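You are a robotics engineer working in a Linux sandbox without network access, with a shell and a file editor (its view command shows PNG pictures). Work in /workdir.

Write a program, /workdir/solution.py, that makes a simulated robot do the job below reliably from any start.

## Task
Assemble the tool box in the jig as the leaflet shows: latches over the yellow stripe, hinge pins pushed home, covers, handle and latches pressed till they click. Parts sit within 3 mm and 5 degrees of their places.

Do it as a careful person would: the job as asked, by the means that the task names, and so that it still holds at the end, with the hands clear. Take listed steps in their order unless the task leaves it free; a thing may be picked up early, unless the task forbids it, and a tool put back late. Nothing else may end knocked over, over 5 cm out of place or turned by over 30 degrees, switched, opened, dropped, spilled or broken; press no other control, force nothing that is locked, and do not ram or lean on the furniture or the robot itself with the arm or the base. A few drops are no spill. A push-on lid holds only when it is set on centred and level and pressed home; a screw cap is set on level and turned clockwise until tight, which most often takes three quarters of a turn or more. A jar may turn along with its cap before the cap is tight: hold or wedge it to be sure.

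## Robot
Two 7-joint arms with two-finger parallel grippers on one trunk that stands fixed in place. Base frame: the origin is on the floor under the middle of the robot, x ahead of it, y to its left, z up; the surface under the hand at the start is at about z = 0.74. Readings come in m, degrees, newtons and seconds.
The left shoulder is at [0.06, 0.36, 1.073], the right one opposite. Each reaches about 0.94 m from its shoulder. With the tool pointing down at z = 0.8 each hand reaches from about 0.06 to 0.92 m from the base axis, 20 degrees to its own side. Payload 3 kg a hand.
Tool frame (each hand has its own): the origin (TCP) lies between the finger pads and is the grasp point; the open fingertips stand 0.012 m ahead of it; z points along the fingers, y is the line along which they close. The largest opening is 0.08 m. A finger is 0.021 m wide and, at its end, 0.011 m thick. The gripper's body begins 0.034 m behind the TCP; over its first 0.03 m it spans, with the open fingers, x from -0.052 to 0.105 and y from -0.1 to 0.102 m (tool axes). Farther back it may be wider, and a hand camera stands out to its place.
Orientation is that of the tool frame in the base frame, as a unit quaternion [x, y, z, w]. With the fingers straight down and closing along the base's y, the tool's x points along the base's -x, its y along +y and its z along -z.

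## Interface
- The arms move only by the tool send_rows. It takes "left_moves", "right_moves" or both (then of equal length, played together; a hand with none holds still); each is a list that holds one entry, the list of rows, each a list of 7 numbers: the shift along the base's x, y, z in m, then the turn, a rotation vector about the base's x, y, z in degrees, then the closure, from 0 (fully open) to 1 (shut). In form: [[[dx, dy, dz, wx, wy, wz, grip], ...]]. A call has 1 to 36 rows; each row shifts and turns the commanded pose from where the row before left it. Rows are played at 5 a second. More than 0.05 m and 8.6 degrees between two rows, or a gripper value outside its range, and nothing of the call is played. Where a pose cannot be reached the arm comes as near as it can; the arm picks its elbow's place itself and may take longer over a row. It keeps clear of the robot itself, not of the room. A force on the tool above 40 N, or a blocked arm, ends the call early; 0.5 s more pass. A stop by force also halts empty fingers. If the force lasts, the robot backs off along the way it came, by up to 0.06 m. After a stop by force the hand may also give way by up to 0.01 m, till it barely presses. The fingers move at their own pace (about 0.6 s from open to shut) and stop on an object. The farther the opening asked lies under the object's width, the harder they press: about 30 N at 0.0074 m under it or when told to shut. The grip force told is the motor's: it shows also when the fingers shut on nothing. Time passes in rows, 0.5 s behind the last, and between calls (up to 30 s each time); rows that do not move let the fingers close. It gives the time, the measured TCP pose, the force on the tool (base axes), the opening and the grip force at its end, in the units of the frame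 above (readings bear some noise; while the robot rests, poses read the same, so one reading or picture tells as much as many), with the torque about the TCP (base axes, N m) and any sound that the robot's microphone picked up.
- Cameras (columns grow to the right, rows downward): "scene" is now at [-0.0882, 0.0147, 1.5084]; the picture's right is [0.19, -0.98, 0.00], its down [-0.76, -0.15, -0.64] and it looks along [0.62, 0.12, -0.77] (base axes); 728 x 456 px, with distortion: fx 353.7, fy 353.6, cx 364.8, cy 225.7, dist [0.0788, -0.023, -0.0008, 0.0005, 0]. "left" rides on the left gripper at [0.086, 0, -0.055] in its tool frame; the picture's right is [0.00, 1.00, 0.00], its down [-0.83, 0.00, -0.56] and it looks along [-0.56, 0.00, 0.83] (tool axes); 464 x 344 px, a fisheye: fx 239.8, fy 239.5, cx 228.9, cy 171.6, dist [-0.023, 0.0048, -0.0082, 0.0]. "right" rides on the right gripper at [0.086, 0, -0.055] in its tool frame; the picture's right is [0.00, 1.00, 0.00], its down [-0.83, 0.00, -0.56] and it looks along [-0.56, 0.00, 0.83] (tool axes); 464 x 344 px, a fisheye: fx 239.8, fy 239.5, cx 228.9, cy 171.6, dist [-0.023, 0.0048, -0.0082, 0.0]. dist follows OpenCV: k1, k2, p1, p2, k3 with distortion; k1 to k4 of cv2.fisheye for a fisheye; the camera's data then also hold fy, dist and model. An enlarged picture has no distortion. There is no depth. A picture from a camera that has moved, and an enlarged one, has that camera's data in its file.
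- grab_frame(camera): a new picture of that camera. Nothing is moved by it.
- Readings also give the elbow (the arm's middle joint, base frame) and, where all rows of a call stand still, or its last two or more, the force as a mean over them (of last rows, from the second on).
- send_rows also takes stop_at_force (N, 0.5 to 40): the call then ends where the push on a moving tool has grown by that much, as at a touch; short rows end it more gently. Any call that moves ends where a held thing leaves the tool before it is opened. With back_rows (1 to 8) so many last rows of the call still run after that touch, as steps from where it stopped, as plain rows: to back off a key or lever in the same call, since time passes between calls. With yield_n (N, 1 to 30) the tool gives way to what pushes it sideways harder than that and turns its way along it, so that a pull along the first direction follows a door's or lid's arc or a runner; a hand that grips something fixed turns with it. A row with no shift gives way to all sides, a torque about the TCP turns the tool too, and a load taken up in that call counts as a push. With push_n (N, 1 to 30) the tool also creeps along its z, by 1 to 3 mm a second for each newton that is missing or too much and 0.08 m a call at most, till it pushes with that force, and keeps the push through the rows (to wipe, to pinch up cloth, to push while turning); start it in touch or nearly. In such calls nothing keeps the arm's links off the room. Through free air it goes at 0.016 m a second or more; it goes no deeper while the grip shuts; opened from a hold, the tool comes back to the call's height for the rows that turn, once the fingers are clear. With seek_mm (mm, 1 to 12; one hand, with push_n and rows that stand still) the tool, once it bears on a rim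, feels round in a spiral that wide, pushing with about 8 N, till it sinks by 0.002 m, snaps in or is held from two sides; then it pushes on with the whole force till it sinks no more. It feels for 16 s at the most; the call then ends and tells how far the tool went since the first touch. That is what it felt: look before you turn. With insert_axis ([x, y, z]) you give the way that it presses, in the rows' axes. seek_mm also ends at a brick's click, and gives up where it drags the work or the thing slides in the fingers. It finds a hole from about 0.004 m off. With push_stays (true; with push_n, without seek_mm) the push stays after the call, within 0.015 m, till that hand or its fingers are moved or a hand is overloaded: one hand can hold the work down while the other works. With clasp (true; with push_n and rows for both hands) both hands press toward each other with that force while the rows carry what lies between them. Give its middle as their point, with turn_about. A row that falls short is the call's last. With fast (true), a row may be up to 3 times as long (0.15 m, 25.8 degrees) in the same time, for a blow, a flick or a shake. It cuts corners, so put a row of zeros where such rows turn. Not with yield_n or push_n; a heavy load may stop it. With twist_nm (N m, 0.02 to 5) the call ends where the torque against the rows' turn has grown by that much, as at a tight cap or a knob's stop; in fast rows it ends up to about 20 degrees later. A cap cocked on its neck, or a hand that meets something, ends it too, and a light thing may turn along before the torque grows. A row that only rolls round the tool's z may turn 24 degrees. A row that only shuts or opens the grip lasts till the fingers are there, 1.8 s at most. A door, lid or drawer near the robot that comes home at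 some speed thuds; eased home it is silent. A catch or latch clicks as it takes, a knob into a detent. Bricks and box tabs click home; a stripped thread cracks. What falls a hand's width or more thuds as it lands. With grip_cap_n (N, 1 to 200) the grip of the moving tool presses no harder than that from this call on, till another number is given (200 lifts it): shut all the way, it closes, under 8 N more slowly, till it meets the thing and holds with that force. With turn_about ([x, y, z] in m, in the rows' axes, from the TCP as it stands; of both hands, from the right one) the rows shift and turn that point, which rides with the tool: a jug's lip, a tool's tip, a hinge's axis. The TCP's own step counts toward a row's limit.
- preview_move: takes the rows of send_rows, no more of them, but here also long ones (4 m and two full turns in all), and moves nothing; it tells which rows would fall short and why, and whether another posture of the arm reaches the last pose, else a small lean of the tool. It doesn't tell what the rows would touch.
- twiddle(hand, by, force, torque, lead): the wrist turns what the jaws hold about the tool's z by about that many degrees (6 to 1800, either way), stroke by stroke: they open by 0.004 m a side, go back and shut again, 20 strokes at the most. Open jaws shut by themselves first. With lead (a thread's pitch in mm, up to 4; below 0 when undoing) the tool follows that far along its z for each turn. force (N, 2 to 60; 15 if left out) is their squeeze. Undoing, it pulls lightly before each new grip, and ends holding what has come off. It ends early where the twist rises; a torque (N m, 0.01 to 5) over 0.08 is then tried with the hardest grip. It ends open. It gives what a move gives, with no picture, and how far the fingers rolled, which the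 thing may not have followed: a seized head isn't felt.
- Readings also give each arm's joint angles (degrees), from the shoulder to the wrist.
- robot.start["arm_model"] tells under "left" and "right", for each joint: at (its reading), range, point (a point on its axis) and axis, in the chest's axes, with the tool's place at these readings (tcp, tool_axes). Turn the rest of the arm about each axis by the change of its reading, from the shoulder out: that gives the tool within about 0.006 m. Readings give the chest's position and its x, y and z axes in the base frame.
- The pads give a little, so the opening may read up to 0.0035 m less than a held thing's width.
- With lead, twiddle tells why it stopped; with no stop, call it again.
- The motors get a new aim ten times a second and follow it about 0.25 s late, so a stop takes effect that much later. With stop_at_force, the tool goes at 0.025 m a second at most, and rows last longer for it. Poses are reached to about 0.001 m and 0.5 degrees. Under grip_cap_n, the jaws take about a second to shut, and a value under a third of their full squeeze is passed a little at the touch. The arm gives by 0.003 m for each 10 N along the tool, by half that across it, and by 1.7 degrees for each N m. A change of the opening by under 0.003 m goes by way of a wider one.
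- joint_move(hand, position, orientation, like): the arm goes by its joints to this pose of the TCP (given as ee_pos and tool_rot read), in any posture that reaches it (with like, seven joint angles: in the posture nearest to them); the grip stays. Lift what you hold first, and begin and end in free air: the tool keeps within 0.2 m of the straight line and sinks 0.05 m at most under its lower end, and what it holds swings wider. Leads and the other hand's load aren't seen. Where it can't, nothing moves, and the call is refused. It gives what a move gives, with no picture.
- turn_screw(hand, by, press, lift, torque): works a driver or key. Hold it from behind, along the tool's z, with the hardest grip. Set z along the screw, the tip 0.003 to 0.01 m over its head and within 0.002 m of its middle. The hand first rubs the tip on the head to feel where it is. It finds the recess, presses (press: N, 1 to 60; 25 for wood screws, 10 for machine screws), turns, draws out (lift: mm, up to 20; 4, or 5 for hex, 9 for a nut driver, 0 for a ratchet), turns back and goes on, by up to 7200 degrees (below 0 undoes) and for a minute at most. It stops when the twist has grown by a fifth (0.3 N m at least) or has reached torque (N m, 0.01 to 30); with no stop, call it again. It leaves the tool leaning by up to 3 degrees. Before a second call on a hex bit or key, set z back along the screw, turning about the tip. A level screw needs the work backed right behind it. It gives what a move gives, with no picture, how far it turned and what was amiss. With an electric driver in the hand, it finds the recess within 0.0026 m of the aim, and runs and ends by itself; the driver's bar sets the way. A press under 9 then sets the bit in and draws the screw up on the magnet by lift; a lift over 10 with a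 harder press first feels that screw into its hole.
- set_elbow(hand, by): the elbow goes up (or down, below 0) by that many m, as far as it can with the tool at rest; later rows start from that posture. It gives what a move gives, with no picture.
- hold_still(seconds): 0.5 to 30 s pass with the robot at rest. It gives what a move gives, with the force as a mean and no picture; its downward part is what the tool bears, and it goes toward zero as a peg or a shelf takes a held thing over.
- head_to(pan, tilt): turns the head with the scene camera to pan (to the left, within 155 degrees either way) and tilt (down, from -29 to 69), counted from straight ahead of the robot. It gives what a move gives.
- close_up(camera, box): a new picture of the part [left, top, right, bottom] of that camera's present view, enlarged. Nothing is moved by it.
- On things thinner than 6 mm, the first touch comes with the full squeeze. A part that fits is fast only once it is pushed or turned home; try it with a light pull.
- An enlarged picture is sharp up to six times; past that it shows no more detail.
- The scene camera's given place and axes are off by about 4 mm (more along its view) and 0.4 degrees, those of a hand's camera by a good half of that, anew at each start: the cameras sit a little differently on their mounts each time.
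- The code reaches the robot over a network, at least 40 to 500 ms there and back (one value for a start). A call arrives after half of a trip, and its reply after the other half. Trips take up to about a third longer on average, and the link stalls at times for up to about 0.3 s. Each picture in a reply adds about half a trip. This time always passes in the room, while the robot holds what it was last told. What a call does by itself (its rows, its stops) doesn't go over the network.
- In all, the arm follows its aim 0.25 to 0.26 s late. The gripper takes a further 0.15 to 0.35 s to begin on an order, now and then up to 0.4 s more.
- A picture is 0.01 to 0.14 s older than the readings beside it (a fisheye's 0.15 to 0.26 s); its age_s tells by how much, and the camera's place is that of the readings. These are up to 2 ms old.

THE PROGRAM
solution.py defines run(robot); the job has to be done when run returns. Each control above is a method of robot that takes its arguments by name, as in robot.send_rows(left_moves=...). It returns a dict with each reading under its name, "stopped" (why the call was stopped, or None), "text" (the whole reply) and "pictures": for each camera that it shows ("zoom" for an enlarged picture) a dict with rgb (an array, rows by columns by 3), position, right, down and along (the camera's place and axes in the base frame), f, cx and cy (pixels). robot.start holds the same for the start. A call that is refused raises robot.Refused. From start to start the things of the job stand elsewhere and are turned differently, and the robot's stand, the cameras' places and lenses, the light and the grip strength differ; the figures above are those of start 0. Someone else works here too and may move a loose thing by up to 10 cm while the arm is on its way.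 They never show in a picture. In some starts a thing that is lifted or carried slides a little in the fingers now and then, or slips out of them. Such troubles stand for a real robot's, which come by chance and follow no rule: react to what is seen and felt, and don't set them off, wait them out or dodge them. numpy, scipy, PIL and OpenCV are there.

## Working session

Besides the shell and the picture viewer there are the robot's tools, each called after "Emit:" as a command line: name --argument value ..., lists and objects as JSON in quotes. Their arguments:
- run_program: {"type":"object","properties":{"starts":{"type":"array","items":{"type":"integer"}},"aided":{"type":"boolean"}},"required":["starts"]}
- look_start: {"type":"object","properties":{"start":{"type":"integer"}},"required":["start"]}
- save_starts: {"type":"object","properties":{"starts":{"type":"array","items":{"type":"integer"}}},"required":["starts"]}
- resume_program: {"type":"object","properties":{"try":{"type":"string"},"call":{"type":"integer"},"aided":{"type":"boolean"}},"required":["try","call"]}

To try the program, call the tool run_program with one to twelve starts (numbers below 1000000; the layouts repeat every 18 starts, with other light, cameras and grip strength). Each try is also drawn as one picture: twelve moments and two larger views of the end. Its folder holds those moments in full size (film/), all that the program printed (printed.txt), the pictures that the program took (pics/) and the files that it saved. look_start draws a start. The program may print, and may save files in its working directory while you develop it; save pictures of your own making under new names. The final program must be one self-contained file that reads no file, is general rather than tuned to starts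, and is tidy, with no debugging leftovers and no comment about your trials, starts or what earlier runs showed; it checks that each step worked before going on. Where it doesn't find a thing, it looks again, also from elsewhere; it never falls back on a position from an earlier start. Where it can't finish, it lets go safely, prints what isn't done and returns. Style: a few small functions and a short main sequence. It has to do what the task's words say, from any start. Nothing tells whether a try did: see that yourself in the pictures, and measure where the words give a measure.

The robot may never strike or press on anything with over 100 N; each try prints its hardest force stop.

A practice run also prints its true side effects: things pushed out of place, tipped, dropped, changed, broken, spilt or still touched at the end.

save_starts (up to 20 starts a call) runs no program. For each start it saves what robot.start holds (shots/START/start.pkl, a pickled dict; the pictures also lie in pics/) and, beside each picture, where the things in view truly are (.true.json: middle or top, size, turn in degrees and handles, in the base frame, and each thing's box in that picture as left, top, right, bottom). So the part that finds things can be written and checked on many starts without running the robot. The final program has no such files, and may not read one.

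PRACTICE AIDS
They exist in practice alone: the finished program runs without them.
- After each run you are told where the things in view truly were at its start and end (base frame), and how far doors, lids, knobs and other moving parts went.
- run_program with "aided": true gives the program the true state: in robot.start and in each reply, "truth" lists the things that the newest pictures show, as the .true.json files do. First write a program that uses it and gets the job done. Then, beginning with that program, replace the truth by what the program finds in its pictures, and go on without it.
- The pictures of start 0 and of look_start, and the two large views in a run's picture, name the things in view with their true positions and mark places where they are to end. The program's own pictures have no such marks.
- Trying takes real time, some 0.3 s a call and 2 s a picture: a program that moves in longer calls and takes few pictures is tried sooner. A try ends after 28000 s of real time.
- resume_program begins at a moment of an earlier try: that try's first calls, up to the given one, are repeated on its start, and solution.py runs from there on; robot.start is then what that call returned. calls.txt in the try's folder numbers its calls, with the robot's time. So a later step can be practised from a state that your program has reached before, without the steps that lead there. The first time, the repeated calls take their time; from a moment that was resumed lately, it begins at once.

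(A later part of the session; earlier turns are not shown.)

```bash
cd /workdir && cat src/a_geometry.py src/b_models.py src/c_fit.py
```

```text
"""Assembles the small tool box in its jig. Lengths are in mm and angles in degrees throughout.

Every part has a measured model. The head camera finds the parts by colour and outline; the hand
cameras then fit the models' edges, on the table, between the fingers and at their place in the box.
"""
from collections import namedtuple
from functools import lru_cache
from itertools import product

import cv2
import numpy as np
from scipy.optimize import least_squares
from scipy.spatial.transform import Rotation

# ---------------------------------------------------------------- poses (4 x 4 matrices)

X, Y, Z = np.eye(3)


def shift(x=0.0, y=0.0, z=0.0):
    pose = np.eye(4)
    pose[:3, 3] = x, y, z
    return pose


def turn(x=0.0, y=0.0, z=0.0):
    pose = np.eye(4)
    pose[:3, :3] = cv2.Rodrigues(np.radians([float(x), float(y), float(z)]))[0]
    return pose


def nudge(six):
    return shift(*six[:3]) @ turn(*six[3:])


def six_of(pose):
    return np.r_[pose[:3, 3], Rotation.from_matrix(pose[:3, :3]).as_rotvec(degrees=True)]


def inv(pose):
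    return np.linalg.inv(pose)


def place_of(pose, points):
    return np.asarray(points, float) @ pose[:3, :3].T + pose[:3, 3]


def unit(v):
    return v / (np.linalg.norm(v, axis=-1, keepdims=True) + 1e-12)


def apart(pose, other, point=(0, 0, 0)):
    """The distance between two poses at this point, and the angle between them."""
    return (np.linalg.norm(place_of(pose, point) - place_of(other, point)),
            np.linalg.norm(six_of(inv(pose) @ other)[3:]))


def yaw_of(pose):
    return np.degrees(np.arctan2(pose[1, 0], pose[0, 0]))


def wrap(angle):
    return (angle + 180) % 360 - 180


# ---------------------------------------------------------------- models


class Solid:
    """A convex outline in two axes, drawn out along the third from low to high."""

    def __init__(self, outline, axis, low, high, bevel=0.4, smooth=False, marked=True):
        outline = np.array(outline, float)
        order = np.argsort([k for k in range(3) if k != axis] + [axis])
        n = len(outline)
        self.corners = np.vstack([np.c_[outline, [end] * n] for end in sorted((low, high))])[:, order]
        along = np.roll(outline, -1, 0) - outline
        out = unit(np.c_[along[:, 1], -along[:, 0]])
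        out *= np.sign(np.sum(out * (outline - outline.mean(0)), 1))[:, None]
        self.normals = np.vstack([np.c_[out, [0] * n], [[0, 0, -1], [0, 0, 1]]])[:, order]
        self.offsets = (self.normals @ self.corners.T).max(1)
        self.edges = []
        for i in range(n if marked else 0):
            j = (i + 1) % n
            self.edges += [(i, j, i, n, bevel, False), (n + i, n + j, i, n + 1, bevel, False),
                           (j, n + j, i, j, 0 if smooth else bevel, smooth)]


def block(xs, ys, zs, **look):
    return Solid([(xs[0], ys[0]), (xs[1], ys[0]), (xs[1], ys[1]), (xs[0], ys[1])], 2, *zs, **look)


def rod(axis, centre, radius, low, high, **look):
    angles = np.arange(16) * np.pi / 8
    outline = np.array(centre) + radius * np.c_[np.cos(angles), np.sin(angles)]
    return Solid(outline, axis, low, high, smooth=True, **look)


def both(half):
    return -half, half


def tray(half_x, half_y, zs, wall, taper=0.0, rim=1.0, foot=1.0):
    """A floor and four walls that lean out by the taper. Only the walls' long edges are marked."""
    def profile(half, s):
        return [(s * (half - inset), z) for inset, z in
                ((taper, zs[0]), (taper + wall, zs[0]), (wall, zs[1]), (0, zs[1]))]
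    solids = [block(both(half_x - taper - wall), both(half_y - taper - wall), (zs[0], zs[0] + wall), marked=False)]
    for s, (axis, length, half) in product((-1, 1), ((0, half_x, half_y), (1, half_y, half_x))):
        solids.append(Solid(profile(half, s), axis, *both(length - wall - taper), bevel=rim))
        solids[-1].edges = [(*edge[:4], foot if k == 3 else rim, False) for k, edge in enumerate(solids[-1].edges[2::3]) if k]
    for s, t in product((-1, 1), repeat=2):
        x, y = half_x - wall - taper, half_y - wall - taper
        solids.append(Solid(np.array([(x - 1, y + wall), (x + wall, y - 1), (x, y - 1), (x - 1, y)]) * (s, t), 2, *zs,
                            marked=False))
    return solids


class Model:
    """Convex solids, with points along their edges for fitting and over their faces for clearance."""

    def __init__(self, solids, colour=None, step=3.0, least=1):
        self.solids, self.colour = solids, colour
        self.corners = np.vstack([s.corners for s in solids])
        self.middle = (self.corners.min(0) + self.corners.max(0)) / 2
        self.radius = np.linalg.norm(self.corners - self.middle, axis=1).max()
        self.half = np.ptp(self.corners, axis=0) / 2
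        self.normals = np.vstack([s.normals for s in solids])
        self.offsets = np.concatenate([s.offsets for s in solids])
        self.firsts = np.cumsum([0] + [len(s.offsets) for s in solids[:-1]])
        marks = []
        for s in solids:
            for a, b, f, g, bevel, smooth in s.edges:
                along = s.corners[b] - s.corners[a]
                count = max(least, int(np.linalg.norm(along) / step + 0.37))
                marks += [np.r_[s.corners[a] + along * (k + 0.5) / count, unit(along), s.normals[f], s.normals[g],
                                bevel, smooth] for k in range(count)]
        self.marks = np.array(marks).reshape(-1, 14)
        self.points = np.vstack([self.corners, self.marks[:, :3]])
        self.free = (self.gaps(self.marks[:, :3]) < 0.05).sum(1) < 2

    def gaps(self, points):
        """How far each point lies outside each solid."""
        return np.maximum.reduceat(points @ self.normals.T - self.offsets, self.firsts, axis=1)

    def crossed(self, starts, ends):
        """Which of these straight lines pass through a solid."""
        above = starts @ self.normals.T - self.offsets
        rate = (ends - starts) @ self.normals.T
        at = -above / np.where(np.abs(rate) < 1e-9, 1e-9, rate)
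        enter = np.maximum.reduceat(np.where(rate <= -1e-9, at, 0.0), self.firsts, axis=1)
        leave = np.minimum.reduceat(np.where(rate > -1e-9, at, 1.0), self.firsts, axis=1)
        return (np.maximum(enter, 0) < np.minimum(leave, 1)).any(1)

    def edge_points(self, eye, chosen):
        """Where the chosen marks on the bevelled edges appear from the eye, and their outward directions."""
        point, along, first, second = (self.marks[chosen, k:k + 3] for k in (0, 3, 6, 9))
        bevel, sight = self.marks[chosen, 12:13], unit(eye - point)
        out = unit(np.cross(along, sight))
        out *= np.where(np.sum(out * (first + second), 1) < 0, -1, 1)[:, None]
        facing = np.c_[np.sum(first * sight, 1), np.sum(second * sight, 1)] > 0
        outline = facing[:, 0] ^ facing[:, 1]
        axis = point - bevel * (first + second) / (1 + np.sum(first * second, 1))[:, None]
        return axis + bevel * np.where(outline[:, None], out, unit(first + second)), out, facing.sum(1)

    def seen_from(self, eye):
        """The marks in sight, and for each whether it is a crease (0), an inner (1) or an outer outline (2)."""
        chosen = np.flatnonzero(self.free)
        _, out, faces = self.edge_points(eye, chosen)
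        keep = (faces == 1) | ((faces == 2) & (self.marks[chosen, 13] == 0))
        chosen, out, faces = chosen[keep], out[keep], faces[keep]
        beside = self.marks[chosen, :3] + 0.3 * out * (faces == 1)[:, None]
        near = beside + 0.5 * unit(eye - beside)
        keep = ~self.crossed(near, eye)
        backed = self.crossed(near + 0.7 * out, near + 0.7 * out + 3 * (near - eye))
        return chosen[keep], np.where(faces == 2, 0, np.where(backed, 1, 2))[keep]


def clearance(model, pose, others, most=15.0):
    """The least gap between the model and the others, up to most."""
    for other, at in others:
        relative = inv(at) @ pose
        if np.linalg.norm(place_of(relative, model.middle) - other.middle) < model.radius + other.radius + most:
            for solid, points in ((other, place_of(relative, model.points)), (model, place_of(inv(relative), other.points))):
                near = (np.abs(points - solid.middle) < solid.half + most).all(1)
                most = solid.gaps(points[near]).min(initial=most)
    return most


# A part's frame: x to the box's right, y to its back (the hinge), z up, the origin under its middle.
SIDES = (-1, 1)
CORNERS = list(product(SIDES, SIDES))
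TABLE_Z = 740.0


def jig_blocks():
    def profile(inner, s):
        return np.array([(inner, 0), (inner + 10, 0), (inner + 10, 18), (inner + 5, 18), (inner, 13)]) * (s, 1)
    return [solid for s, t in CORNERS for solid in (Solid(profile(130.8, s), 1, t * 36, t * 58),
                                                    Solid(profile(65.85, t), 0, s * 103, s * 125))]


def body_solids():
    solids = tray(130, 65, (0, 68), 2.5, 1) + [block(both(126), both(61), (0, 4), marked=False)]
    for s in SIDES:
        solids += [block((s * x, s * (x + 10)), (65.5, 82.6), (58.5, 89)) for x in (87, 115)]
        solids += [block((s * 57, s * 93), (-65, -74.5), (49, 53), bevel=0.8)]
        solids += [block((s * 43 + k * 1.8, s * 43 + k * 4.9), (t * 62.5, t * 57.3), (4, 45)) for k, t in CORNERS]
    return solids


def lid_solids():
    solids = tray(130, 65, (4, 32), 2.5) + [block(both(127), both(62), (0, 7.5), marked=False)]
    for s in SIDES:
        solids += [block((s * 71, s * 73.6), both(62.5), (7, 32), bevel=0.8),
                   block((s * 99, s * 113.7), (65, 82.2), (7.5, 24.5)), rod(0, (-72.8, 22.3), 2.9, s * 54.5, s * 96)]
        solids += [block((s * x, s * (x + 3.7)), (-65, -77.5), (13.5, 26.7)) for x in (50.8, 96)]
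    for s, t in CORNERS:
        solids += [rod(2, (s * 100.8, t * 36.3), 2.7, 7, 17, bevel=0),
                   block((s * 45.3 + t * 10.45, s * 45.3 + t * 13), both(14.2), (7, 19.5), bevel=0.8),
                   block((s * 34.85, s * 55.75), (t * 11.5, t * 14.2), (7, 19.5), bevel=0.8)]
    return solids


@lru_cache(maxsize=None)
def hand_model(opening, whole=True):
    finger = [[(0, 12), (11, 12), (12.5, -6), (0, -6)], [(6, -6), (12.5, -6), (26, -34), (26, -40), (6, -40)]]
    palm = [(-20, -34), (20, -34), (32, -75), (32, -125), (-32, -125), (-32, -75)]
    camera = [(98, -46), (114, -69), (90, -86), (28, -110), (28, -92), (74, -62)]
    back = [(-20, -40), (-52, -40), (-64, -54), (-64, -90), (-20, -90)]
    solids = [Solid((np.array(part) + (opening / 2, 0)) * (s, 1), 0, -10.5, 10.5) for s in SIDES for part in finger]
    solids += [Solid(palm, 1, -103, 103)]
    solids += [Solid(camera, 1, -18, 18), Solid(back, 1, -22, 22), rod(2, (0, 0), 55, -290, -125)] * whole
    return Model(solids, step=5)


JIG = Model(jig_blocks(), "red")
PLATE = Model([block(both(154.3), both(87.5), (-12, 0))], step=6)
STRIPE = Model([block(both(100), (-87, -72), (-1, 0.2))], "yellow")
BODY = Model(body_solids(), "dark", 4)
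LID = Model(lid_solids(), "lime")
DIVIDER = Model([block(both(1.5), both(61.3), (0, 56), bevel=0.2)], "orange", 6, 7)
CUPS = {colour: Model(tray(38.2, 30.2, (0, 50.4), 2, 3) + [
    Solid([(-25, 2), (25, 2), (28, 50.4), (11.5, 58.3), (-11.5, 58.3), (-28, 50.4)], 0, -1.25, 1.25)], colour)
    for colour in ("yellow", "red")}
HOLDER = Model([block(both(11), both(46), (0, 14), bevel=0.1)], "blue")
COVER = Model([block(both(29.5), both(64.5), (5, 7.8), bevel=1), block(both(25), both(60), (0, 5)),
               block(both(5.8), both(25.5), (7.8, 21), bevel=1.2)], "green")
HANDLE = Model([block(both(54.5), both(10.6), (34.6, 49), bevel=2.5)]
               + [block((s * 35, s * 55), both(11), (0, 34.6), bevel=1.2) for s in SIDES], "dark")
# The pin's origin is under its head and its shaft runs along x; the latch's is the top of its front face.
PIN = Model([rod(0, (0, 0), 5.5, -12, 0, bevel=1), rod(0, (0, 0), 2.1, 0, 40, bevel=1)], "red", 2)
LATCH = Model([block(both(20), ys, zs, bevel=0.6) for ys, zs in (
    ((0, 3.7), (-59.8, 0)), ((3.7, 13.6), (-21.5, -17)), ((10.2, 13.6), (-29.7, -21.5)))], "red", 2)
PIN_BLOCK = Model([block(both(35), both(16), (0, 37))], "dark")
PIN_HEADS = Model([rod(1, (s * 22, 25.8), 5.5, -31, -19, bevel=1) for s in SIDES], "red", 2)
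RACK = Model([block(both(31), both(30), (0, 4))]
             + [block((s * 22 + t * 1.8, s * 22 + t * 6), both(30), (4, 18)) for s, t in CORNERS], "dark")
RAIL = Model([block(both(64.6), both(17), (0, 5), bevel=0.6), block(both(62.5), both(2.5), (5, 45), bevel=0.6)], "grey")
LEAFLET = Model([Solid([(0, 0), (148.5, 257), (152, 255), (4, 0)], 0, -210, 210)], "pale", 12)
FINISHED_BOX = Model([block(both(139), (-82, 83), (0, 100)), block(both(55), both(11), (100, 122))], step=6)


# ---------------------------------------------------------------- fitting models to pictures

HUES = {"red": (2, 10), "orange": (20, 9), "yellow": (48, 19), "lime": (79, 11), "green": (100, 11), "blue": (221, 20)}


def ramp(values, none, full):
    return np.clip((values - none) / (full - none), 0, 1)


class View:
    """An enlarged picture with its camera's pose; for a hand's camera also the tool's pose and the opening."""

    def __init__(self, picture, pose, tool=None, opening=None, zoom=1.0):
        self.pose, self.tool, self.opening = pose, tool, opening
        self.f, self.centre = zoom * picture["f"], np.array([picture["cx"], picture["cy"]])
        self.rgb = cv2.GaussianBlur(np.asarray(picture["rgb"], np.float32), (0, 0), 0.6)
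        self.size = np.array(self.rgb.shape[1::-1])
        self.maps = {}

    def pixels(self, points):
        local = place_of(inv(self.pose), points)
        return self.centre + self.f * local[..., :2] / np.maximum(local[..., 2:], 1.0)

    def ground(self, pixel, z):
        """The point at height z that is seen at this pixel."""
        ray = self.pose[:3, :3] @ np.r_[(np.asarray(pixel) - self.centre) / self.f, 1]
        return self.pose[:3, 3] + ray * (z - self.pose[2, 3]) / min(ray[2], -1e-3)

    def likeness(self, colour):
        """For each pixel, how much it looks like that colour, from 0 to 1."""
        if colour not in self.maps:
            hue, saturation, value = cv2.split(cv2.cvtColor(self.rgb / 255, cv2.COLOR_RGB2HSV))
            plain = ramp(saturation, 0.5, 0.35)
            table = np.percentile(value, 70)
            if colour == "dark":
                like = plain * ramp(value, 0.7 * table, 0.5 * table)
            elif colour == "pale":
                like = plain * ramp(value, 0.75 * table + 0.25, 0.5 * table + 0.5)
            elif colour == "grey":
                around = cv2.medianBlur(np.uint8(255 * value), 71) / 255
                like = ramp(np.abs(value - around) / table, 0.03, 0.1) * ramp(value, 0.3 * table, 0.5 * table)
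            else:
                middle, spread = HUES[colour]
                like = ramp(np.abs(wrap(hue - middle)), 1.5 * spread, 0.5 * spread)
                like *= ramp(saturation, 0.2, 0.45) * ramp(value, 0.08, 0.18)
            self.maps[colour] = like.astype(np.float32)
        return self.maps[colour]


def hand_in(view):
    """The fingers that hide a part of a hand camera's view."""
    return [] if view.tool is None else [(hand_model(round(view.opening), False), view.tool)]


def sample(image, pixels):
    pixels = pixels.astype(np.float32)
    return cv2.remap(image, pixels[..., 0], pixels[..., 1], cv2.INTER_LINEAR, borderMode=cv2.BORDER_REPLICATE)


class Edges:
    """A model's edges as they should appear in a view, and the picture's contrast across each of them."""

    def __init__(self, view, model, pose, others, reach):
        eye = place_of(inv(pose), view.pose[:3, 3])
        chosen, kind = model.seen_from(eye)
        local, out, _ = model.edge_points(eye, chosen)
        points = place_of(pose, local)
        pixels = view.pixels(points)
        along = view.pixels(place_of(pose, local + model.marks[chosen, 3:6])) - pixels
        outward = view.pixels(place_of(pose, local + out)) - pixels
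        keep = ((pixels > 3) & (pixels < view.size - 4)).all(1)
        keep &= np.linalg.norm(along, axis=1) > 0.25 * np.linalg.norm(outward, axis=1)
        for other, at in others:
            back = inv(at) @ pose
            sight, aside = unit(eye - model.middle), place_of(inv(back), other.middle) - model.middle
            for side in (-1, 1) if np.linalg.norm(np.cross(sight, aside)) < model.radius + other.radius else ():
                near = place_of(back, local + side * out + 2.5 * unit(eye - local))
                keep &= ~other.crossed(near, place_of(back, eye))
        self.view, self.chosen, self.kind = view, chosen[keep], kind[keep]
        self.points, self.pixels, along = points[keep], pixels[keep], unit(along[keep])
        self.normals = np.c_[along[:, 1], -along[:, 0]]
        self.normals *= np.sign(np.sum(self.normals * outward[keep], 1))[:, None]
        self.weights = np.array([0.15, 0.3, 1.0])[self.kind]
        self.scale = view.f / np.linalg.norm(eye - model.middle)
        self.half = int(np.clip(reach * self.scale, 5, 90))
        self.contrast = self.read_contrast(model.colour, along) if keep.any() else np.zeros((0, 2 * self.half + 1))

    def read_contrast(self, colour, along):
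        steps = np.arange(-self.half - 3, self.half + 4)[None, :, None]
        lines = self.pixels[:, None] + steps * self.normals[:, None]
        rgb = np.mean([sample(self.view.rgb, lines + k * along[:, None]) for k in (-1.5, 0, 1.5)], 0)
        jump = np.linalg.norm(rgb[:, 4:-2] - rgb[:, 2:-4], axis=2) / np.sqrt(rgb[:, 3:-3].mean(2) / 128 + 0.1)
        contrast = jump / (jump + 30)
        if colour:
            like = sample(self.view.likeness(colour), lines)
            drop = np.clip(2 * (like[:, :-6] - like[:, 6:]), -0.5, 1)
            contrast *= np.where(self.kind[:, None] == 2, 0.45 + 0.55 * drop, 1)
        return contrast

    def slopes(self, frame):
        """How many pixels each edge moves for a unit nudge of the model in this frame."""
        moves = [frame @ nudge(0.1 * axis) @ inv(frame) for axis in np.eye(6)]
        return np.stack([self.moved(place_of(move, self.points)) / 0.1 for move in moves], 1)

    def moved(self, points):
        return np.sum((self.view.pixels(points) - self.pixels) * self.normals, 1)

    def peaks(self, blur):
        """For each edge the offset of the contrast peak nearest to it, and that peak's height."""
        c, offsets = self.contrast, np.arange(1 - self.half, self.half)
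        tops = np.where((c[:, 1:-1] >= c[:, :-2]) & (c[:, 1:-1] > c[:, 2:]), c[:, 1:-1], 0)
        best = np.argmax(tops ** 2 * np.exp(-0.5 * (offsets / blur) ** 2), 1)
        left, top, right = (c[np.arange(len(c)), best + k] for k in range(3))
        fine = np.clip(0.5 * (left - right) / np.minimum(left - 2 * top + right, -1e-6), -0.5, 0.5)
        return offsets[best] + fine, tops[np.arange(len(c)), best]

    def trust(self, blur):
        """The peaks' offsets, and their weights for a least-squares step."""
        offsets, heights = self.peaks(blur)
        return offsets, self.weights * np.clip(heights / 0.3, 0, 1) ** 2 / (1 + (2 * offsets / blur) ** 2) ** 2

    def matched(self):
        offsets, heights = self.peaks(2.0)
        return (np.abs(offsets) < max(1.3, 0.5 * self.scale)) & (heights > 0.14)


def best_nudge(edge_sets, frame, spread):
    """Searches the nudges within the spread for the one that lays the edges on most contrast."""
    rng = np.random.default_rng(0)
    slopes = [e.slopes(frame) for e in edge_sets]
    tries = rng.normal(size=(2500, 6)) * spread
    for narrow in (0.3, 0.15, 0.07, 0.03):
        score = -0.002 * np.sum((tries / spread) ** 2, 1)
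        for e, slope in zip(edge_sets, slopes):
            blur = max(0.8, 0.5 * narrow * np.median(np.linalg.norm(slope * spread, axis=1)))
            soft = cv2.dilate(e.contrast, np.ones((1, 2 * int(blur) + 1), np.uint8))
            soft = cv2.GaussianBlur(soft, (0, 1), blur)
            columns = np.clip(np.rint(slope @ tries.T).astype(int) + e.half, 0, 2 * e.half)
            score += e.weights @ np.take_along_axis(soft, columns, 1) / e.weights.sum()
        best = tries[np.argsort(-score)[:20]]
        tries = np.vstack([best, np.repeat(best, 40, 0) + rng.normal(size=(800, 6)) * spread * narrow])
    return best[0]


Fit = namedtuple("Fit", "pose outline inner")


def fit(model, pose, views, spread, others=(), frame=None):
    """Fits a model that lies within about the spread (along and about the frame's axes) of this pose.

    Gives the pose, and the shares of the outline and of the inner edges that the pictures show there."""
    spread = np.maximum(spread, 1e-3)
    frame = pose @ shift(*model.middle) if frame is None else frame
    total, reach = np.zeros(6), 2.5 * (spread[:3].max() + np.radians(spread[3:].max()) * model.radius)

    def edges_at(reach):
        at = frame @ nudge(total) @ inv(frame) @ pose
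        found = [Edges(v, model, at, [*others, *hand_in(v)], reach) for v in views]
        return at, [e for e in found if len(e.kind) >= 6]

    for narrow in (1.0, 0.35):
        at, edge_sets = edges_at(reach * narrow)
        if edge_sets and reach * narrow > 1.5:
            total += best_nudge(edge_sets, frame @ shift(*total[:3]), spread * narrow)
    for blur in (3.0, 2.0, 1.5, 1.5):
        at, edge_sets = edges_at(2.0)
        normal, pull = np.diag(spread ** -2.0), -total / spread ** 2
        for e in edge_sets:
            slope, (offsets, weights) = e.slopes(frame @ shift(*total[:3])), e.trust(blur * max(1, e.scale / 4))
            weights = weights / max(1, (e.scale / 3) ** 2)
            normal, pull = normal + slope.T @ (slope * weights[:, None]), pull + slope.T @ (offsets * weights)
        total += np.linalg.solve(normal, pull)
    at, edge_sets = edges_at(2.0)
    return Fit(at, *(np.concatenate([e.matched()[(e.kind == 2) == outer] for e in edge_sets] + [np.zeros(4)]).mean()
                     for outer in (True, False)))
```

```bash
cd /workdir && cat src/d_motion.py src/f_kinds.py src/g_bench.py
```

```text
# ---------------------------------------------------------------- arms

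DOWN = turn(y=180)
UPPER_ARM, FOREARM, WRIST_TO_TCP, WRIST_OFFSET = 326.6, 392.8, 207.0, 88.0


def tool_pose(position, spin=0.0, lean=(0.0, 0.0)):
    """The tool points down with its camera toward the robot, is spun about z and then leant about x and y."""
    return shift(*position) @ turn(*lean) @ turn(z=spin) @ DOWN


def spin_and_lean(tool):
    axis = np.cross((0, 0, -1), tool[:3, 2])
    lean = unit(axis)[:2] * np.degrees(np.arctan2(np.linalg.norm(axis), -tool[2, 2]))
    return yaw_of(turn(*-lean) @ tool @ DOWN), lean


def camera_pose(picture):
    pose = shift(*1000 * np.asarray(picture["position"]))
    pose[:3, :3] = Rotation.from_matrix(np.c_[picture["right"], picture["down"], picture["along"]]).as_matrix()
    return pose


def box_round(lens, camera, points, least):
    """The box of a camera's picture that holds these points."""
    local = place_of(inv(camera), points)
    spread = np.linalg.norm(local[:, :2], axis=1, keepdims=True) + 1e-9
    angle = np.minimum(np.arctan2(spread, local[:, 2:]), 1.2)
    fisheye = lens.get("model") == "fisheye"
    pixels = (lens["cx"], lens["cy"]) + lens["f"] * local[:, :2] / spread * (angle if fisheye else np.tan(angle))
    size = np.array(np.shape(lens["rgb"])[1::-1])
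    if fisheye:
        pixels = np.clip(pixels, size * (0.16, 0), size * (0.84, 0.88))
    low, high = np.clip(pixels.min(0), 0, size), np.clip(pixels.max(0), 0, size)
    half = np.maximum((high - low) / 2 + 4, least / 2)
    middle = np.clip((low + high) / 2, np.minimum(half, size / 2), size - np.minimum(half, size / 2))
    return [int(v) for v in np.r_[np.maximum(middle - half, 0), np.minimum(middle + half, size)]]


class Trouble(Exception):
    """Something is not as it should be; the step is taken up again after a new look."""


class Arm:
    """One arm with its hand and camera: aim is the commanded pose, load the part held and hold its pose in the tool."""

    def __init__(self, robot, name):
        self.robot, self.name, self.reply = robot, name, robot.start
        self.shoulder = 1000 * (np.array(robot.start["chest position"]) + robot.start["arm_model"][name]["point"][0])
        self.side = np.sign(self.shoulder[1])
        self.lens = robot.start["pictures"][name]
        self.mount = inv(self.tool) @ camera_pose(self.lens)
        self.aim, self.asked, self.zoom = self.tool, self.opening, 1.0
        self.load, self.hold, self.clicks = None, None, 0
        self.home = tool_pose((380, self.side * 540, 1130), self.side * 20)

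    @property
    def tool(self):
        pose = shift(*1000 * np.array(self.reply[self.name + "_ee_pos"]))
        pose[:3, :3] = Rotation.from_quat(self.reply[self.name + "_tool_rot"]).as_matrix()
        return pose

    @property
    def opening(self):
        return 1000 * self.reply[self.name + "_width"]

    @property
    def force(self):
        return np.array(self.reply[self.name + "_force"])

    def posture(self, tools):
        """With the elbow up: the wrist's distance from the shoulder, its bend, and its roll from mid range."""
        def dot(a, b):
            return np.sum(a * b, -1, keepdims=True)
        along = tools[..., :3, 2]
        pivot = tools[..., :3, 3] - WRIST_TO_TCP * along - self.shoulder
        forearm = unit(pivot * (1, 1, 0))
        for _ in range(4):
            offset = unit(forearm - along * dot(forearm, along))
            wrist = pivot - WRIST_OFFSET * offset
            stretch = np.sqrt(dot(wrist, wrist))
            dip = np.arccos(np.clip((stretch ** 2 + FOREARM ** 2 - UPPER_ARM ** 2) / (2 * stretch * FOREARM), -1, 1))
            slope = np.arcsin(wrist[..., 2:] / stretch) - dip - np.radians(12)
            forearm = unit(wrist * (1, 1, 0)) * np.cos(slope) + Z * np.sin(slope)
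        roll = np.degrees(np.arctan2(-dot(offset, tools[..., :3, 1]), -dot(offset, tools[..., :3, 0])))
        return stretch[..., 0], np.degrees(np.arccos(dot(forearm, along)))[..., 0], wrap(roll + 45 * self.side)[..., 0]

    def strain(self, tools):
        """A cost that grows toward the arm's limits and is endless beyond them."""
        stretch, bend, roll = self.posture(tools)
        from_trunk = np.linalg.norm((tools[..., 3] - WRIST_TO_TCP * tools[..., 2])[..., :2], axis=-1)
        excess = np.array([(stretch - 630) / 25, (350 - stretch) / 30, (45 - bend) / 12, (np.abs(roll) - 110) / 20,
                           (340 - from_trunk) / 30])
        within = (np.abs(stretch - 485) < 220) & (bend > 22) & (np.abs(roll) < 150)
        return np.where(within, np.sum(excess.clip(0) ** 2, 0), np.inf)

    def path(self, start, goal, step=45.0):
        """Poses along the straight line; the wrist rolls the way that keeps it within its range."""
        (spin, lean), (last_spin, last_lean) = spin_and_lean(start), spin_and_lean(goal)
        headings = [np.degrees(np.arctan2(*(pose[:3, 3] - self.shoulder)[1::-1])) for pose in (start, goal)]
        expected = self.posture(goal)[2] - self.posture(start)[2] + headings[1] - headings[0]
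        roll = expected + wrap(last_spin - spin - expected)
        count = int(max(np.linalg.norm(goal[:3, 3] - start[:3, 3]) / step,
                        np.hypot(roll, np.linalg.norm(last_lean - lean)) / 7.0)) + 1
        return [tool_pose(start[:3, 3] + k * (goal[:3, 3] - start[:3, 3]), spin + k * roll,
                          lean + k * (last_lean - lean)) for k in np.arange(1, count + 1) / count]

    def play(self, poses, **options):
        """Sends the rows that lead through these poses; false if they were stopped or fell short."""
        poses, closure = np.array([self.aim, *poses]), float(np.clip(1 - self.asked / 80, 0, 1))
        steps = np.diff(np.round(poses[:, :3, 3], 1), axis=0) / 1000
        rows = [[*map(float, step), *map(float, six_of(after @ inv(before))[3:]), closure]
                for step, before, after in zip(steps, poses, poses[1:])]
        self.reply, self.aim = self.robot.send_rows(**{self.name + "_moves": [rows]}, **options), poses[-1]
        self.clicks += "heard: snap" in self.reply["text"]
        short = self.reply["stopped"] or max(apart(self.aim, self.tool)) > 12 or "out of reach" in self.reply["text"]
        if short:
            way, nearest = unit(poses[-1, :3, 3] - poses[0, :3, 3]), min(poses, key=lambda pose: sum(apart(pose, self.tool)))
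            along = shift(*way * (way @ (self.tool - nearest)[:3, 3])) @ nearest
            self.aim = along if max(apart(along, self.tool)) < 2 else self.tool
        if self.load and self.opening < 0.8:
            raise Trouble("the %s has slipped out of the fingers" % self.load.kind.name)
        return not short

    def go(self, *goals, step=45.0, rest=0, **options):
        """Goes through the goals, then rests for so many rows; false if it was stopped."""
        poses = [self.aim]
        for goal in goals:
            poses += self.path(poses[-1], goal, step)
        poses = poses[1:] + rest * poses[-1:]
        return all(self.play(poses[first:first + 36], **options) for first in range(0, len(poses), 36))

    def settle(self, goal, within=1.0):
        """Goes slowly to the goal, and takes out what friction and the load leave between it and the tool."""
        for _ in range(4):
            self.go(goal, step=5)
            error = six_of(inv(self.aim) @ self.tool)
            self.aim = self.aim @ nudge(0.35 * error)
            if np.abs(error).max() < within:
                break

    def unwind(self):
        """Brings the elbow back over the arm; the two upright joints of the shoulder wind up against each other."""
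        first, second, third, elbow, _, wrist, roll = self.reply[self.name + "_joint angles"]
        like = [first + third - 10, abs(second), 10, elbow, 0, wrist, roll]
        self.reply = self.robot.joint_move(hand=self.name, position=list(self.aim[:3, 3] / 1000), like=like,
                                           orientation=list(Rotation.from_matrix(self.aim[:3, :3]).as_quat()))

    def grip(self, opening):
        self.asked = opening
        self.play([self.aim])

    def look(self, points):
        """An enlarged picture of these points, taken at rest."""
        camera = self.tool @ self.mount
        picture = self.robot.close_up(camera=self.name, box=box_round(self.lens, camera, points, 80))
        return View(picture["pictures"]["zoom"], camera, self.tool, self.opening, self.zoom)


# ---------------------------------------------------------------- the parts, their grips and their places

UPRIGHT = np.eye(4)
ONE_WAY, TWO_WAYS = (UPRIGHT,), (UPRIGHT, turn(z=180))
TILTS = (0, -12, 12, -24, 24, -36, 36)
Grip = namedtuple("Grip", "tool width cost")


def pinches(tips, across, way, width, cost=0.0, tilts=TILTS):
    """Grips that close across one axis and reach along the way as far as one of these tips."""
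    found = []
    for tip, side, tilt in product(tips, SIDES, tilts):
        tool = shift(*(np.array(tip) - way * 10.5 * np.sin(np.radians(abs(tilt)))))
        tool[:3, :3] = np.c_[np.cross(side * across, way), side * across, way]
        found.append(Grip(tool @ turn(y=tilt) @ shift(z=-12), width, cost + (tilt / 25) ** 2))
    return found


def wall_grips(z):
    """Grips on the walls of the body or the lid; those near the middle keep it level best."""
    return [grip for s in SIDES for grip in (
        pinches([(0, s * 63.5, z)], Y, -Z, 2.5) + pinches([(x, s * 63.5, z) for x in both(25)], Y, -Z, 2.5, 2)
        + pinches([(s * 128.5, y, z) for y in (-30, 0, 30)], X, -Z, 2.5, 12))]


def pin_grips(corner, width):
    """Grips from above or aslant from behind, with the fingers' foremost corner at this point."""
    return [Grip(shift(*corner) @ turn(y=-tilt) @ shift(-10.5, 0, 12) @ turn(z=spin) @ DOWN, width,
                 (tilt / 25) ** 2 + spin / 180) for tilt in (0, 12, 24, 36) for spin in (0, 180)]


def presses(point):
    """Ways for the shut fingers to bear down on this point."""
    return [grip for across in (X, Y) for grip in pinches([point], across, -Z, 0, tilts=TILTS[:5])]


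class Kind:
    """What is known of a kind of part.

    twins: the turns that leave it as it was; rests: the ways it lies on the table; way: the direction in which it
    goes in; lead: how far before its place it begins to enter; short: how far before its place the fingers let go;
    pushes: the ways in which the shut fingers then push it home."""

    def __init__(self, name, model, grips, twins, lead, rests=ONE_WAY, way=-Z, short=0.0, pushes=()):
        self.name, self.model, self.grips, self.twins, self.rests = name, model, grips, twins, rests
        self.lead, self.way, self.short, self.pushes = lead, way, short, pushes


KINDS = {kind.name: kind for kind in (
    Kind("body", BODY, wall_grips(48), ONE_WAY, 22),
    Kind("lid", LID, wall_grips(13) + pinches([(x, 0, 13) for x in both(72.3)], X, -Z, 2.6, 2), ONE_WAY, 24),
    *(Kind(colour + " cup", CUPS[colour], pinches([(0, 0, 41)], X, -Z, 2.5), TWO_WAYS, 68) for colour in CUPS),
    Kind("cover", COVER, pinches([(0, 0, 9.5)], X, -Z, 11.6), TWO_WAYS, 10, pushes=presses((0, 0, 21))),
    Kind("holder", HOLDER, pinches([(0, 0, 5)], X, -Z, 22), TWO_WAYS, 28, short=7, pushes=presses((0, 0, 14))),
    Kind("divider", DIVIDER, pinches([(0, 0, 39)], X, -Z, 3), TWO_WAYS, 68, rests=()),
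    Kind("pin", PIN, pin_grips((-1.5, 0, -6), 11), [turn(x=roll) for roll in range(0, 360, 10)], 43,
         way=X, short=6, pushes=pin_grips((-12, 0, -1), 0)),
    Kind("handle", HANDLE, pinches([(0, 0, 32)], Y, -Z, 21.2) + pinches([(0, 0, 38)], Y, -Z, 21.2, 2), TWO_WAYS, 16,
         pushes=presses((0, 0, 49))),
    Kind("latch", LATCH, pinches([(0, 1.85, -11)], Y, -Z, 3.7) + pinches([(0, 1.2, -29)], X, -Y, 40)
         + pinches([(0, 5, -23.3)], Z, -Y, 12.7, 2), ONE_WAY, 45, rests=(turn(x=90),), pushes=presses((0, 1.85, 0))))}

LID_SEAT = shift(z=64.3)
# The leaflet's steps: the kind of part, what it goes into, and its pose there.
STEPS = [("body", "jig", UPRIGHT),
         *(("divider", "body", shift(s * 43, 0, 4)) for s in SIDES),
         *((("yellow" if s < 0 else "red") + " cup", "body", shift(s * 87, -t * 31, 4)) for s, t in CORNERS),
         ("lid", "body", LID_SEAT),
         *(("pin", "body", shift(s * 125, 74.2, 80.8) @ turn(z=90 + s * 90)) for s in SIDES),
         *(("holder", "lid", shift(s * 100.8, 0, 9.3)) for s in SIDES),
         *(("cover", "lid", shift(s * 100.6, 0, 27)) for s in SIDES),
         ("handle", "lid", shift(z=10.3)),
         *(("latch", "lid", shift(s * 75.25, -79.7, 46.7)) for s in SIDES)]


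# ---------------------------------------------------------------- the bench: what lies where, and moving over it


class Thing:
    """A part (with its kind) or a fixture (without); a part is loose until it sits in the box."""

    def __init__(self, model, pose, kind=None):
        self.model, self.pose, self.kind, self.loose = model, pose, kind, kind is not None

    @property
    def corners(self):
        return place_of(self.pose, self.model.corners)

    @property
    def middle(self):
        return place_of(self.pose, self.model.middle)


class Bench:
    def __init__(self, robot):
        self.robot, self.things, self.named = robot, [], {}
        self.arms = [Arm(robot, "left"), Arm(robot, "right")]
        self.head_fix, self.extent = np.eye(4), None

    def add(self, model, pose, kind=None):
        self.things.append(Thing(model, pose, kind))
        return self.things[-1]

    def around(self, *left_out):
        """Models and poses of all things but these and those in the hands."""
        left_out += tuple(arm.load for arm in self.arms)
        return [(thing.model, thing.pose) for thing in self.things if thing not in left_out]

    def other(self, arm):
        return self.arms[1 - self.arms.index(arm)]

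    def of_kind(self, kind):
        return [thing for thing in self.things if thing.kind is kind]

    def square(self, pose=UPRIGHT):
        """A pose on the table at that place, square to the jig."""
        return shift(*pose[:2, 3], TABLE_Z) @ turn(z=yaw_of(self.named["jig"].pose))

    def on_table(self, point):
        x, y, _ = place_of(inv(self.named["jig"].pose), point)
        return abs(x) < 650 and -310 < y < 290


def shapes(arm, tool):
    """The models and poses of a hand and its load, were the tool there."""
    hand = [(hand_model(round(max(arm.asked, arm.opening))), tool)]
    return hand + ([(arm.load.model, tool @ arm.hold)] if arm.load else [])


def lowest(placed):
    return min(place_of(pose, model.corners)[:, 2].min() for model, pose in placed)


def raised(arm, tool, floor):
    return shift(z=max(0, floor - lowest(shapes(arm, tool)))) @ tool


def way_to(bench, arm, goal):
    """Poses that lead up and across to above the goal: over all parts, clear of the leaflet and of the shoulder."""
    def cleared(tool):
        outward = place_of(tool, -WRIST_TO_TCP * Z) - arm.shoulder
        return shift(*unit(outward * (1, 1, 0)) * max(0, 370 - np.linalg.norm(outward))) @ raised(arm, tool, floor)
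    leaflet = [(model, pose) for model, pose in bench.around() if model is LEAFLET]
    floor = max([TABLE_Z + 105] + [t.corners[:, 2].max() + 15 for t in bench.things if not t.loose and t.model is not LEAFLET])
    start, end = raised(arm, arm.aim, floor), raised(arm, goal, floor)
    for back in (0, 60, 120, 180):
        corners = [start, shift(x=-back) @ start, shift(x=-back) @ end, end]
        route = [start, *(cleared(pose) for a, b in zip(corners, corners[1:]) for pose in arm.path(a, b)[1::2]), end]
        gaps = [min(clearance(model, pose, leaflet, 25) for model, pose in shapes(arm, tool)) for tool in route]
        if min(gaps) >= min(gaps[0], gaps[-1]) - 2:
            break
    return route


def travel(bench, arm, goal):
    """Takes a hand and its load to the goal."""
    for wound in (50, 0):
        route, (far, angle) = way_to(bench, arm, goal), apart(arm.aim, goal)
        if abs(arm.reply[arm.name + "_joint angles"][2]) > wound:
            arm.go(route[0])
            arm.unwind()
        elif far < 25 and angle < 8:
            route = []
        if arm.go(*route, goal, rest=2):
            return
        if arm.reply["stopped"]:
            break
    raise Trouble("the %s hand did not get where it was going" % arm.name)


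def park(bench, *arms):
    for arm in arms:
        if apart(arm.tool, arm.home)[0] > 30:
            travel(bench, arm, arm.home)


def viewpoint(arm, point, spin=0.0, distance=260.0):
    """A tool pose from which the hand's camera looks at the point, and the arm's strain there."""
    heading = np.arctan2(*(point - arm.shoulder)[1::-1])
    poses = []
    for lean in range(0, 50, 5):
        tool = tool_pose((0, 0, 0), np.degrees(heading) + spin, lean * np.array([np.sin(heading), -np.cos(heading)]))
        poses.append(shift(*point - place_of(tool @ arm.mount, (0, -0.2 * distance, distance))) @ tool)
    costs = arm.strain(np.array(poses)) + np.arange(len(poses)) * 0.3
    return poses[np.argmin(costs)], costs.min()


def head_views(bench):
    """With the arms out of the way: a view of all that is within reach, and three closer ones."""
    park(bench, *bench.arms)
    lens, views = bench.robot.start["pictures"]["scene"], []
    for xs, ys in (((300, 1080), both(720)), ((300, 1050), (150, 720)), ((300, 900), both(300)), ((300, 1050), (-720, -150))):
        box = box_round(lens, camera_pose(lens), list(product(xs, ys, (TABLE_Z, TABLE_Z + 60))), 100)
        picture = bench.robot.close_up(camera="scene", box=box)["pictures"]["zoom"]
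        views.append(View(picture, bench.head_fix @ camera_pose(picture)))
    return views


def calibrate(bench):
    """Fits the hand cameras' mounts and the jig's pose to views of the jig from several sides."""
    jig, shots = bench.named["jig"], []
    for arm in bench.arms:
        for spin, x, distance in ((-70, 0, 270), (0, -110, 190), (0, 110, 190), (70, 0, 270)):
            tool, strain = viewpoint(arm, place_of(jig.pose, (x, -20, 0)), spin - 30 * arm.side, distance)
            if np.isfinite(strain):
                travel(bench, arm, raised(arm, tool, TABLE_Z + 105))
                view = arm.look(jig.corners)
                found = fit(JIG, jig.pose, [view], (4, 4, 3, 0.5, 0.5, 1), bench.around(jig))
                shots.append((bench.arms.index(arm), Edges(view, JIG, found.pose, bench.around(jig) + hand_in(view), 2), found))
        park(bench, arm)
    shots = [(k, edges, found.pose, *edges.trust(2.0)) for k, edges, found in shots if found.outline > 0.3]
    spread = np.array([3, 3, 3, 0.4, 0.4, 0.4, 0.005] * 2 + [10, 10, 0.2, 0.03, 0.03, 1])

    def misfit(values):
        errors = [values / spread]
        for k, edges, pose, offsets, weights in shots:
            view, own = edges.view, values[7 * k:7 * k + 7]
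            seen = view.pose @ inv(view.pose @ nudge(own[:6])) @ jig.pose @ nudge(values[14:]) @ inv(pose)
            pixels = view.centre + (view.pixels(place_of(seen, edges.points)) - view.centre) * (1 + own[6])
            errors.append((np.sum((pixels - edges.pixels) * edges.normals, 1) - offsets) * np.sqrt(weights))
        return np.concatenate(errors)

    values = least_squares(misfit, np.zeros(20), x_scale=spread, loss="soft_l1").x
    for arm, own in zip(bench.arms, values[:14].reshape(2, 7)):
        arm.mount, arm.zoom = arm.mount @ nudge(own[:6]), arm.zoom * (1 + own[6])
    for thing in bench.things[:3]:
        thing.pose = thing.pose @ nudge(values[14:])


def find_station(bench, views):
    """Finds the jig and the leaflet, and brings all three cameras to agree on the jig."""
    pose = find_jig(views[0])
    if pose is None:
        raise Trouble("the jig is not in sight")
    pose = refit(JIG, pose, views, []).pose
    seen = fit(JIG, pose, [sharpest(views, JIG, pose)], (4, 4, 8, 0.02, 0.02, 1)).pose
    pose = shift(*pose[:2, 3], TABLE_Z + 12) @ turn(z=yaw_of(pose))
    jig, _, _ = (bench.add(model, pose) for model in (JIG, PLATE, STRIPE))
    bench.named["jig"] = jig
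    behind = Evidence(views[0], LEAFLET, []).guesses([bench.square()], 4, lambda at: 0 < place_of(inv(pose), at)[1] < 500)
    for _, guess in behind[:1]:
        bench.add(LEAFLET, fit(LEAFLET, guess, views[:1], (15, 15, 1, 0.3, 0.3, 4)).pose)
    calibrate(bench)
    bench.head_fix = jig.pose @ inv(seen)
    for view in views:
        view.pose = bench.head_fix @ view.pose


def find_pin_block(bench, views):
    """The dark block from which two red heads stand out, and the pins in it."""
    guesses = Evidence(views[0], PIN_BLOCK, bench.around()).guesses([bench.square()], 8, bench.on_table)
    fits = [refit(PIN_HEADS, pose, views, bench.around(), 4) for _, pose in guesses]
    redness = [Evidence(views[2], PIN_HEADS, bench.around()).slide(found.pose, 2)[0] + found.outline for found in fits]
    if fits and max(redness) > 0.5:
        stand = bench.add(PIN_BLOCK, bench.square(fits[np.argmax(redness)].pose))
        for s in SIDES:
            bench.add(PIN, stand.pose @ shift(s * 22, -19, 25.8) @ turn(z=90), KINDS["pin"])


def find_rail(bench, views):
    """The grey rail, which stands in a row with the other stands."""
    for row in [inv(pose) for model, pose in bench.around() if model is PIN_BLOCK]:
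        pose = find(RAIL, [bench.square()], views[2:3], bench.around(), lambda at: abs(place_of(row, at)[1]) < 45, 0.3)
        if pose is not None:
            bench.add(RAIL, bench.square(pose))


def find_parts(bench, kind, views):
    """Adds the parts of this kind that are missing from the bench and that the views show."""
    rests = resting(kind.model, kind.rests, 360 // min(2, len(kind.twins)))
    if kind.model is DIVIDER:
        rests += [shift(z=4) @ bench.square()]
    if kind.model is LATCH:
        rests += [shift(z=66.4) @ bench.square() @ twin for twin in TWO_WAYS]
    for _ in range(sum(name == kind.name for name, _, _ in STEPS) - len(bench.of_kind(kind))):
        pose = find(kind.model, rests, views, bench.around(), bench.on_table)
        if pose is not None:
            bench.add(kind.model, pose, kind)


def first_survey(bench, views):
    """Finds the parts and their stands, the large ones first."""
    for name in ("body", "lid", "yellow cup", "red cup", "cover", "holder", "divider", "handle"):
        find_parts(bench, KINDS[name], views)
    dividers = [thing.pose for thing in bench.of_kind(KINDS["divider"])]
    if len(dividers) == 2:
        bench.add(RACK, bench.square(np.mean(dividers, 0)))
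    find_pin_block(bench, views)
    find_rail(bench, views)
    find_parts(bench, KINDS["latch"], views)
    spread = place_of(inv(bench.named["jig"].pose), np.vstack([thing.corners for thing in bench.things]))[:, :2]
    bench.extent = np.array([spread.min(0), np.minimum(spread.max(0), (np.inf, 200))])
```

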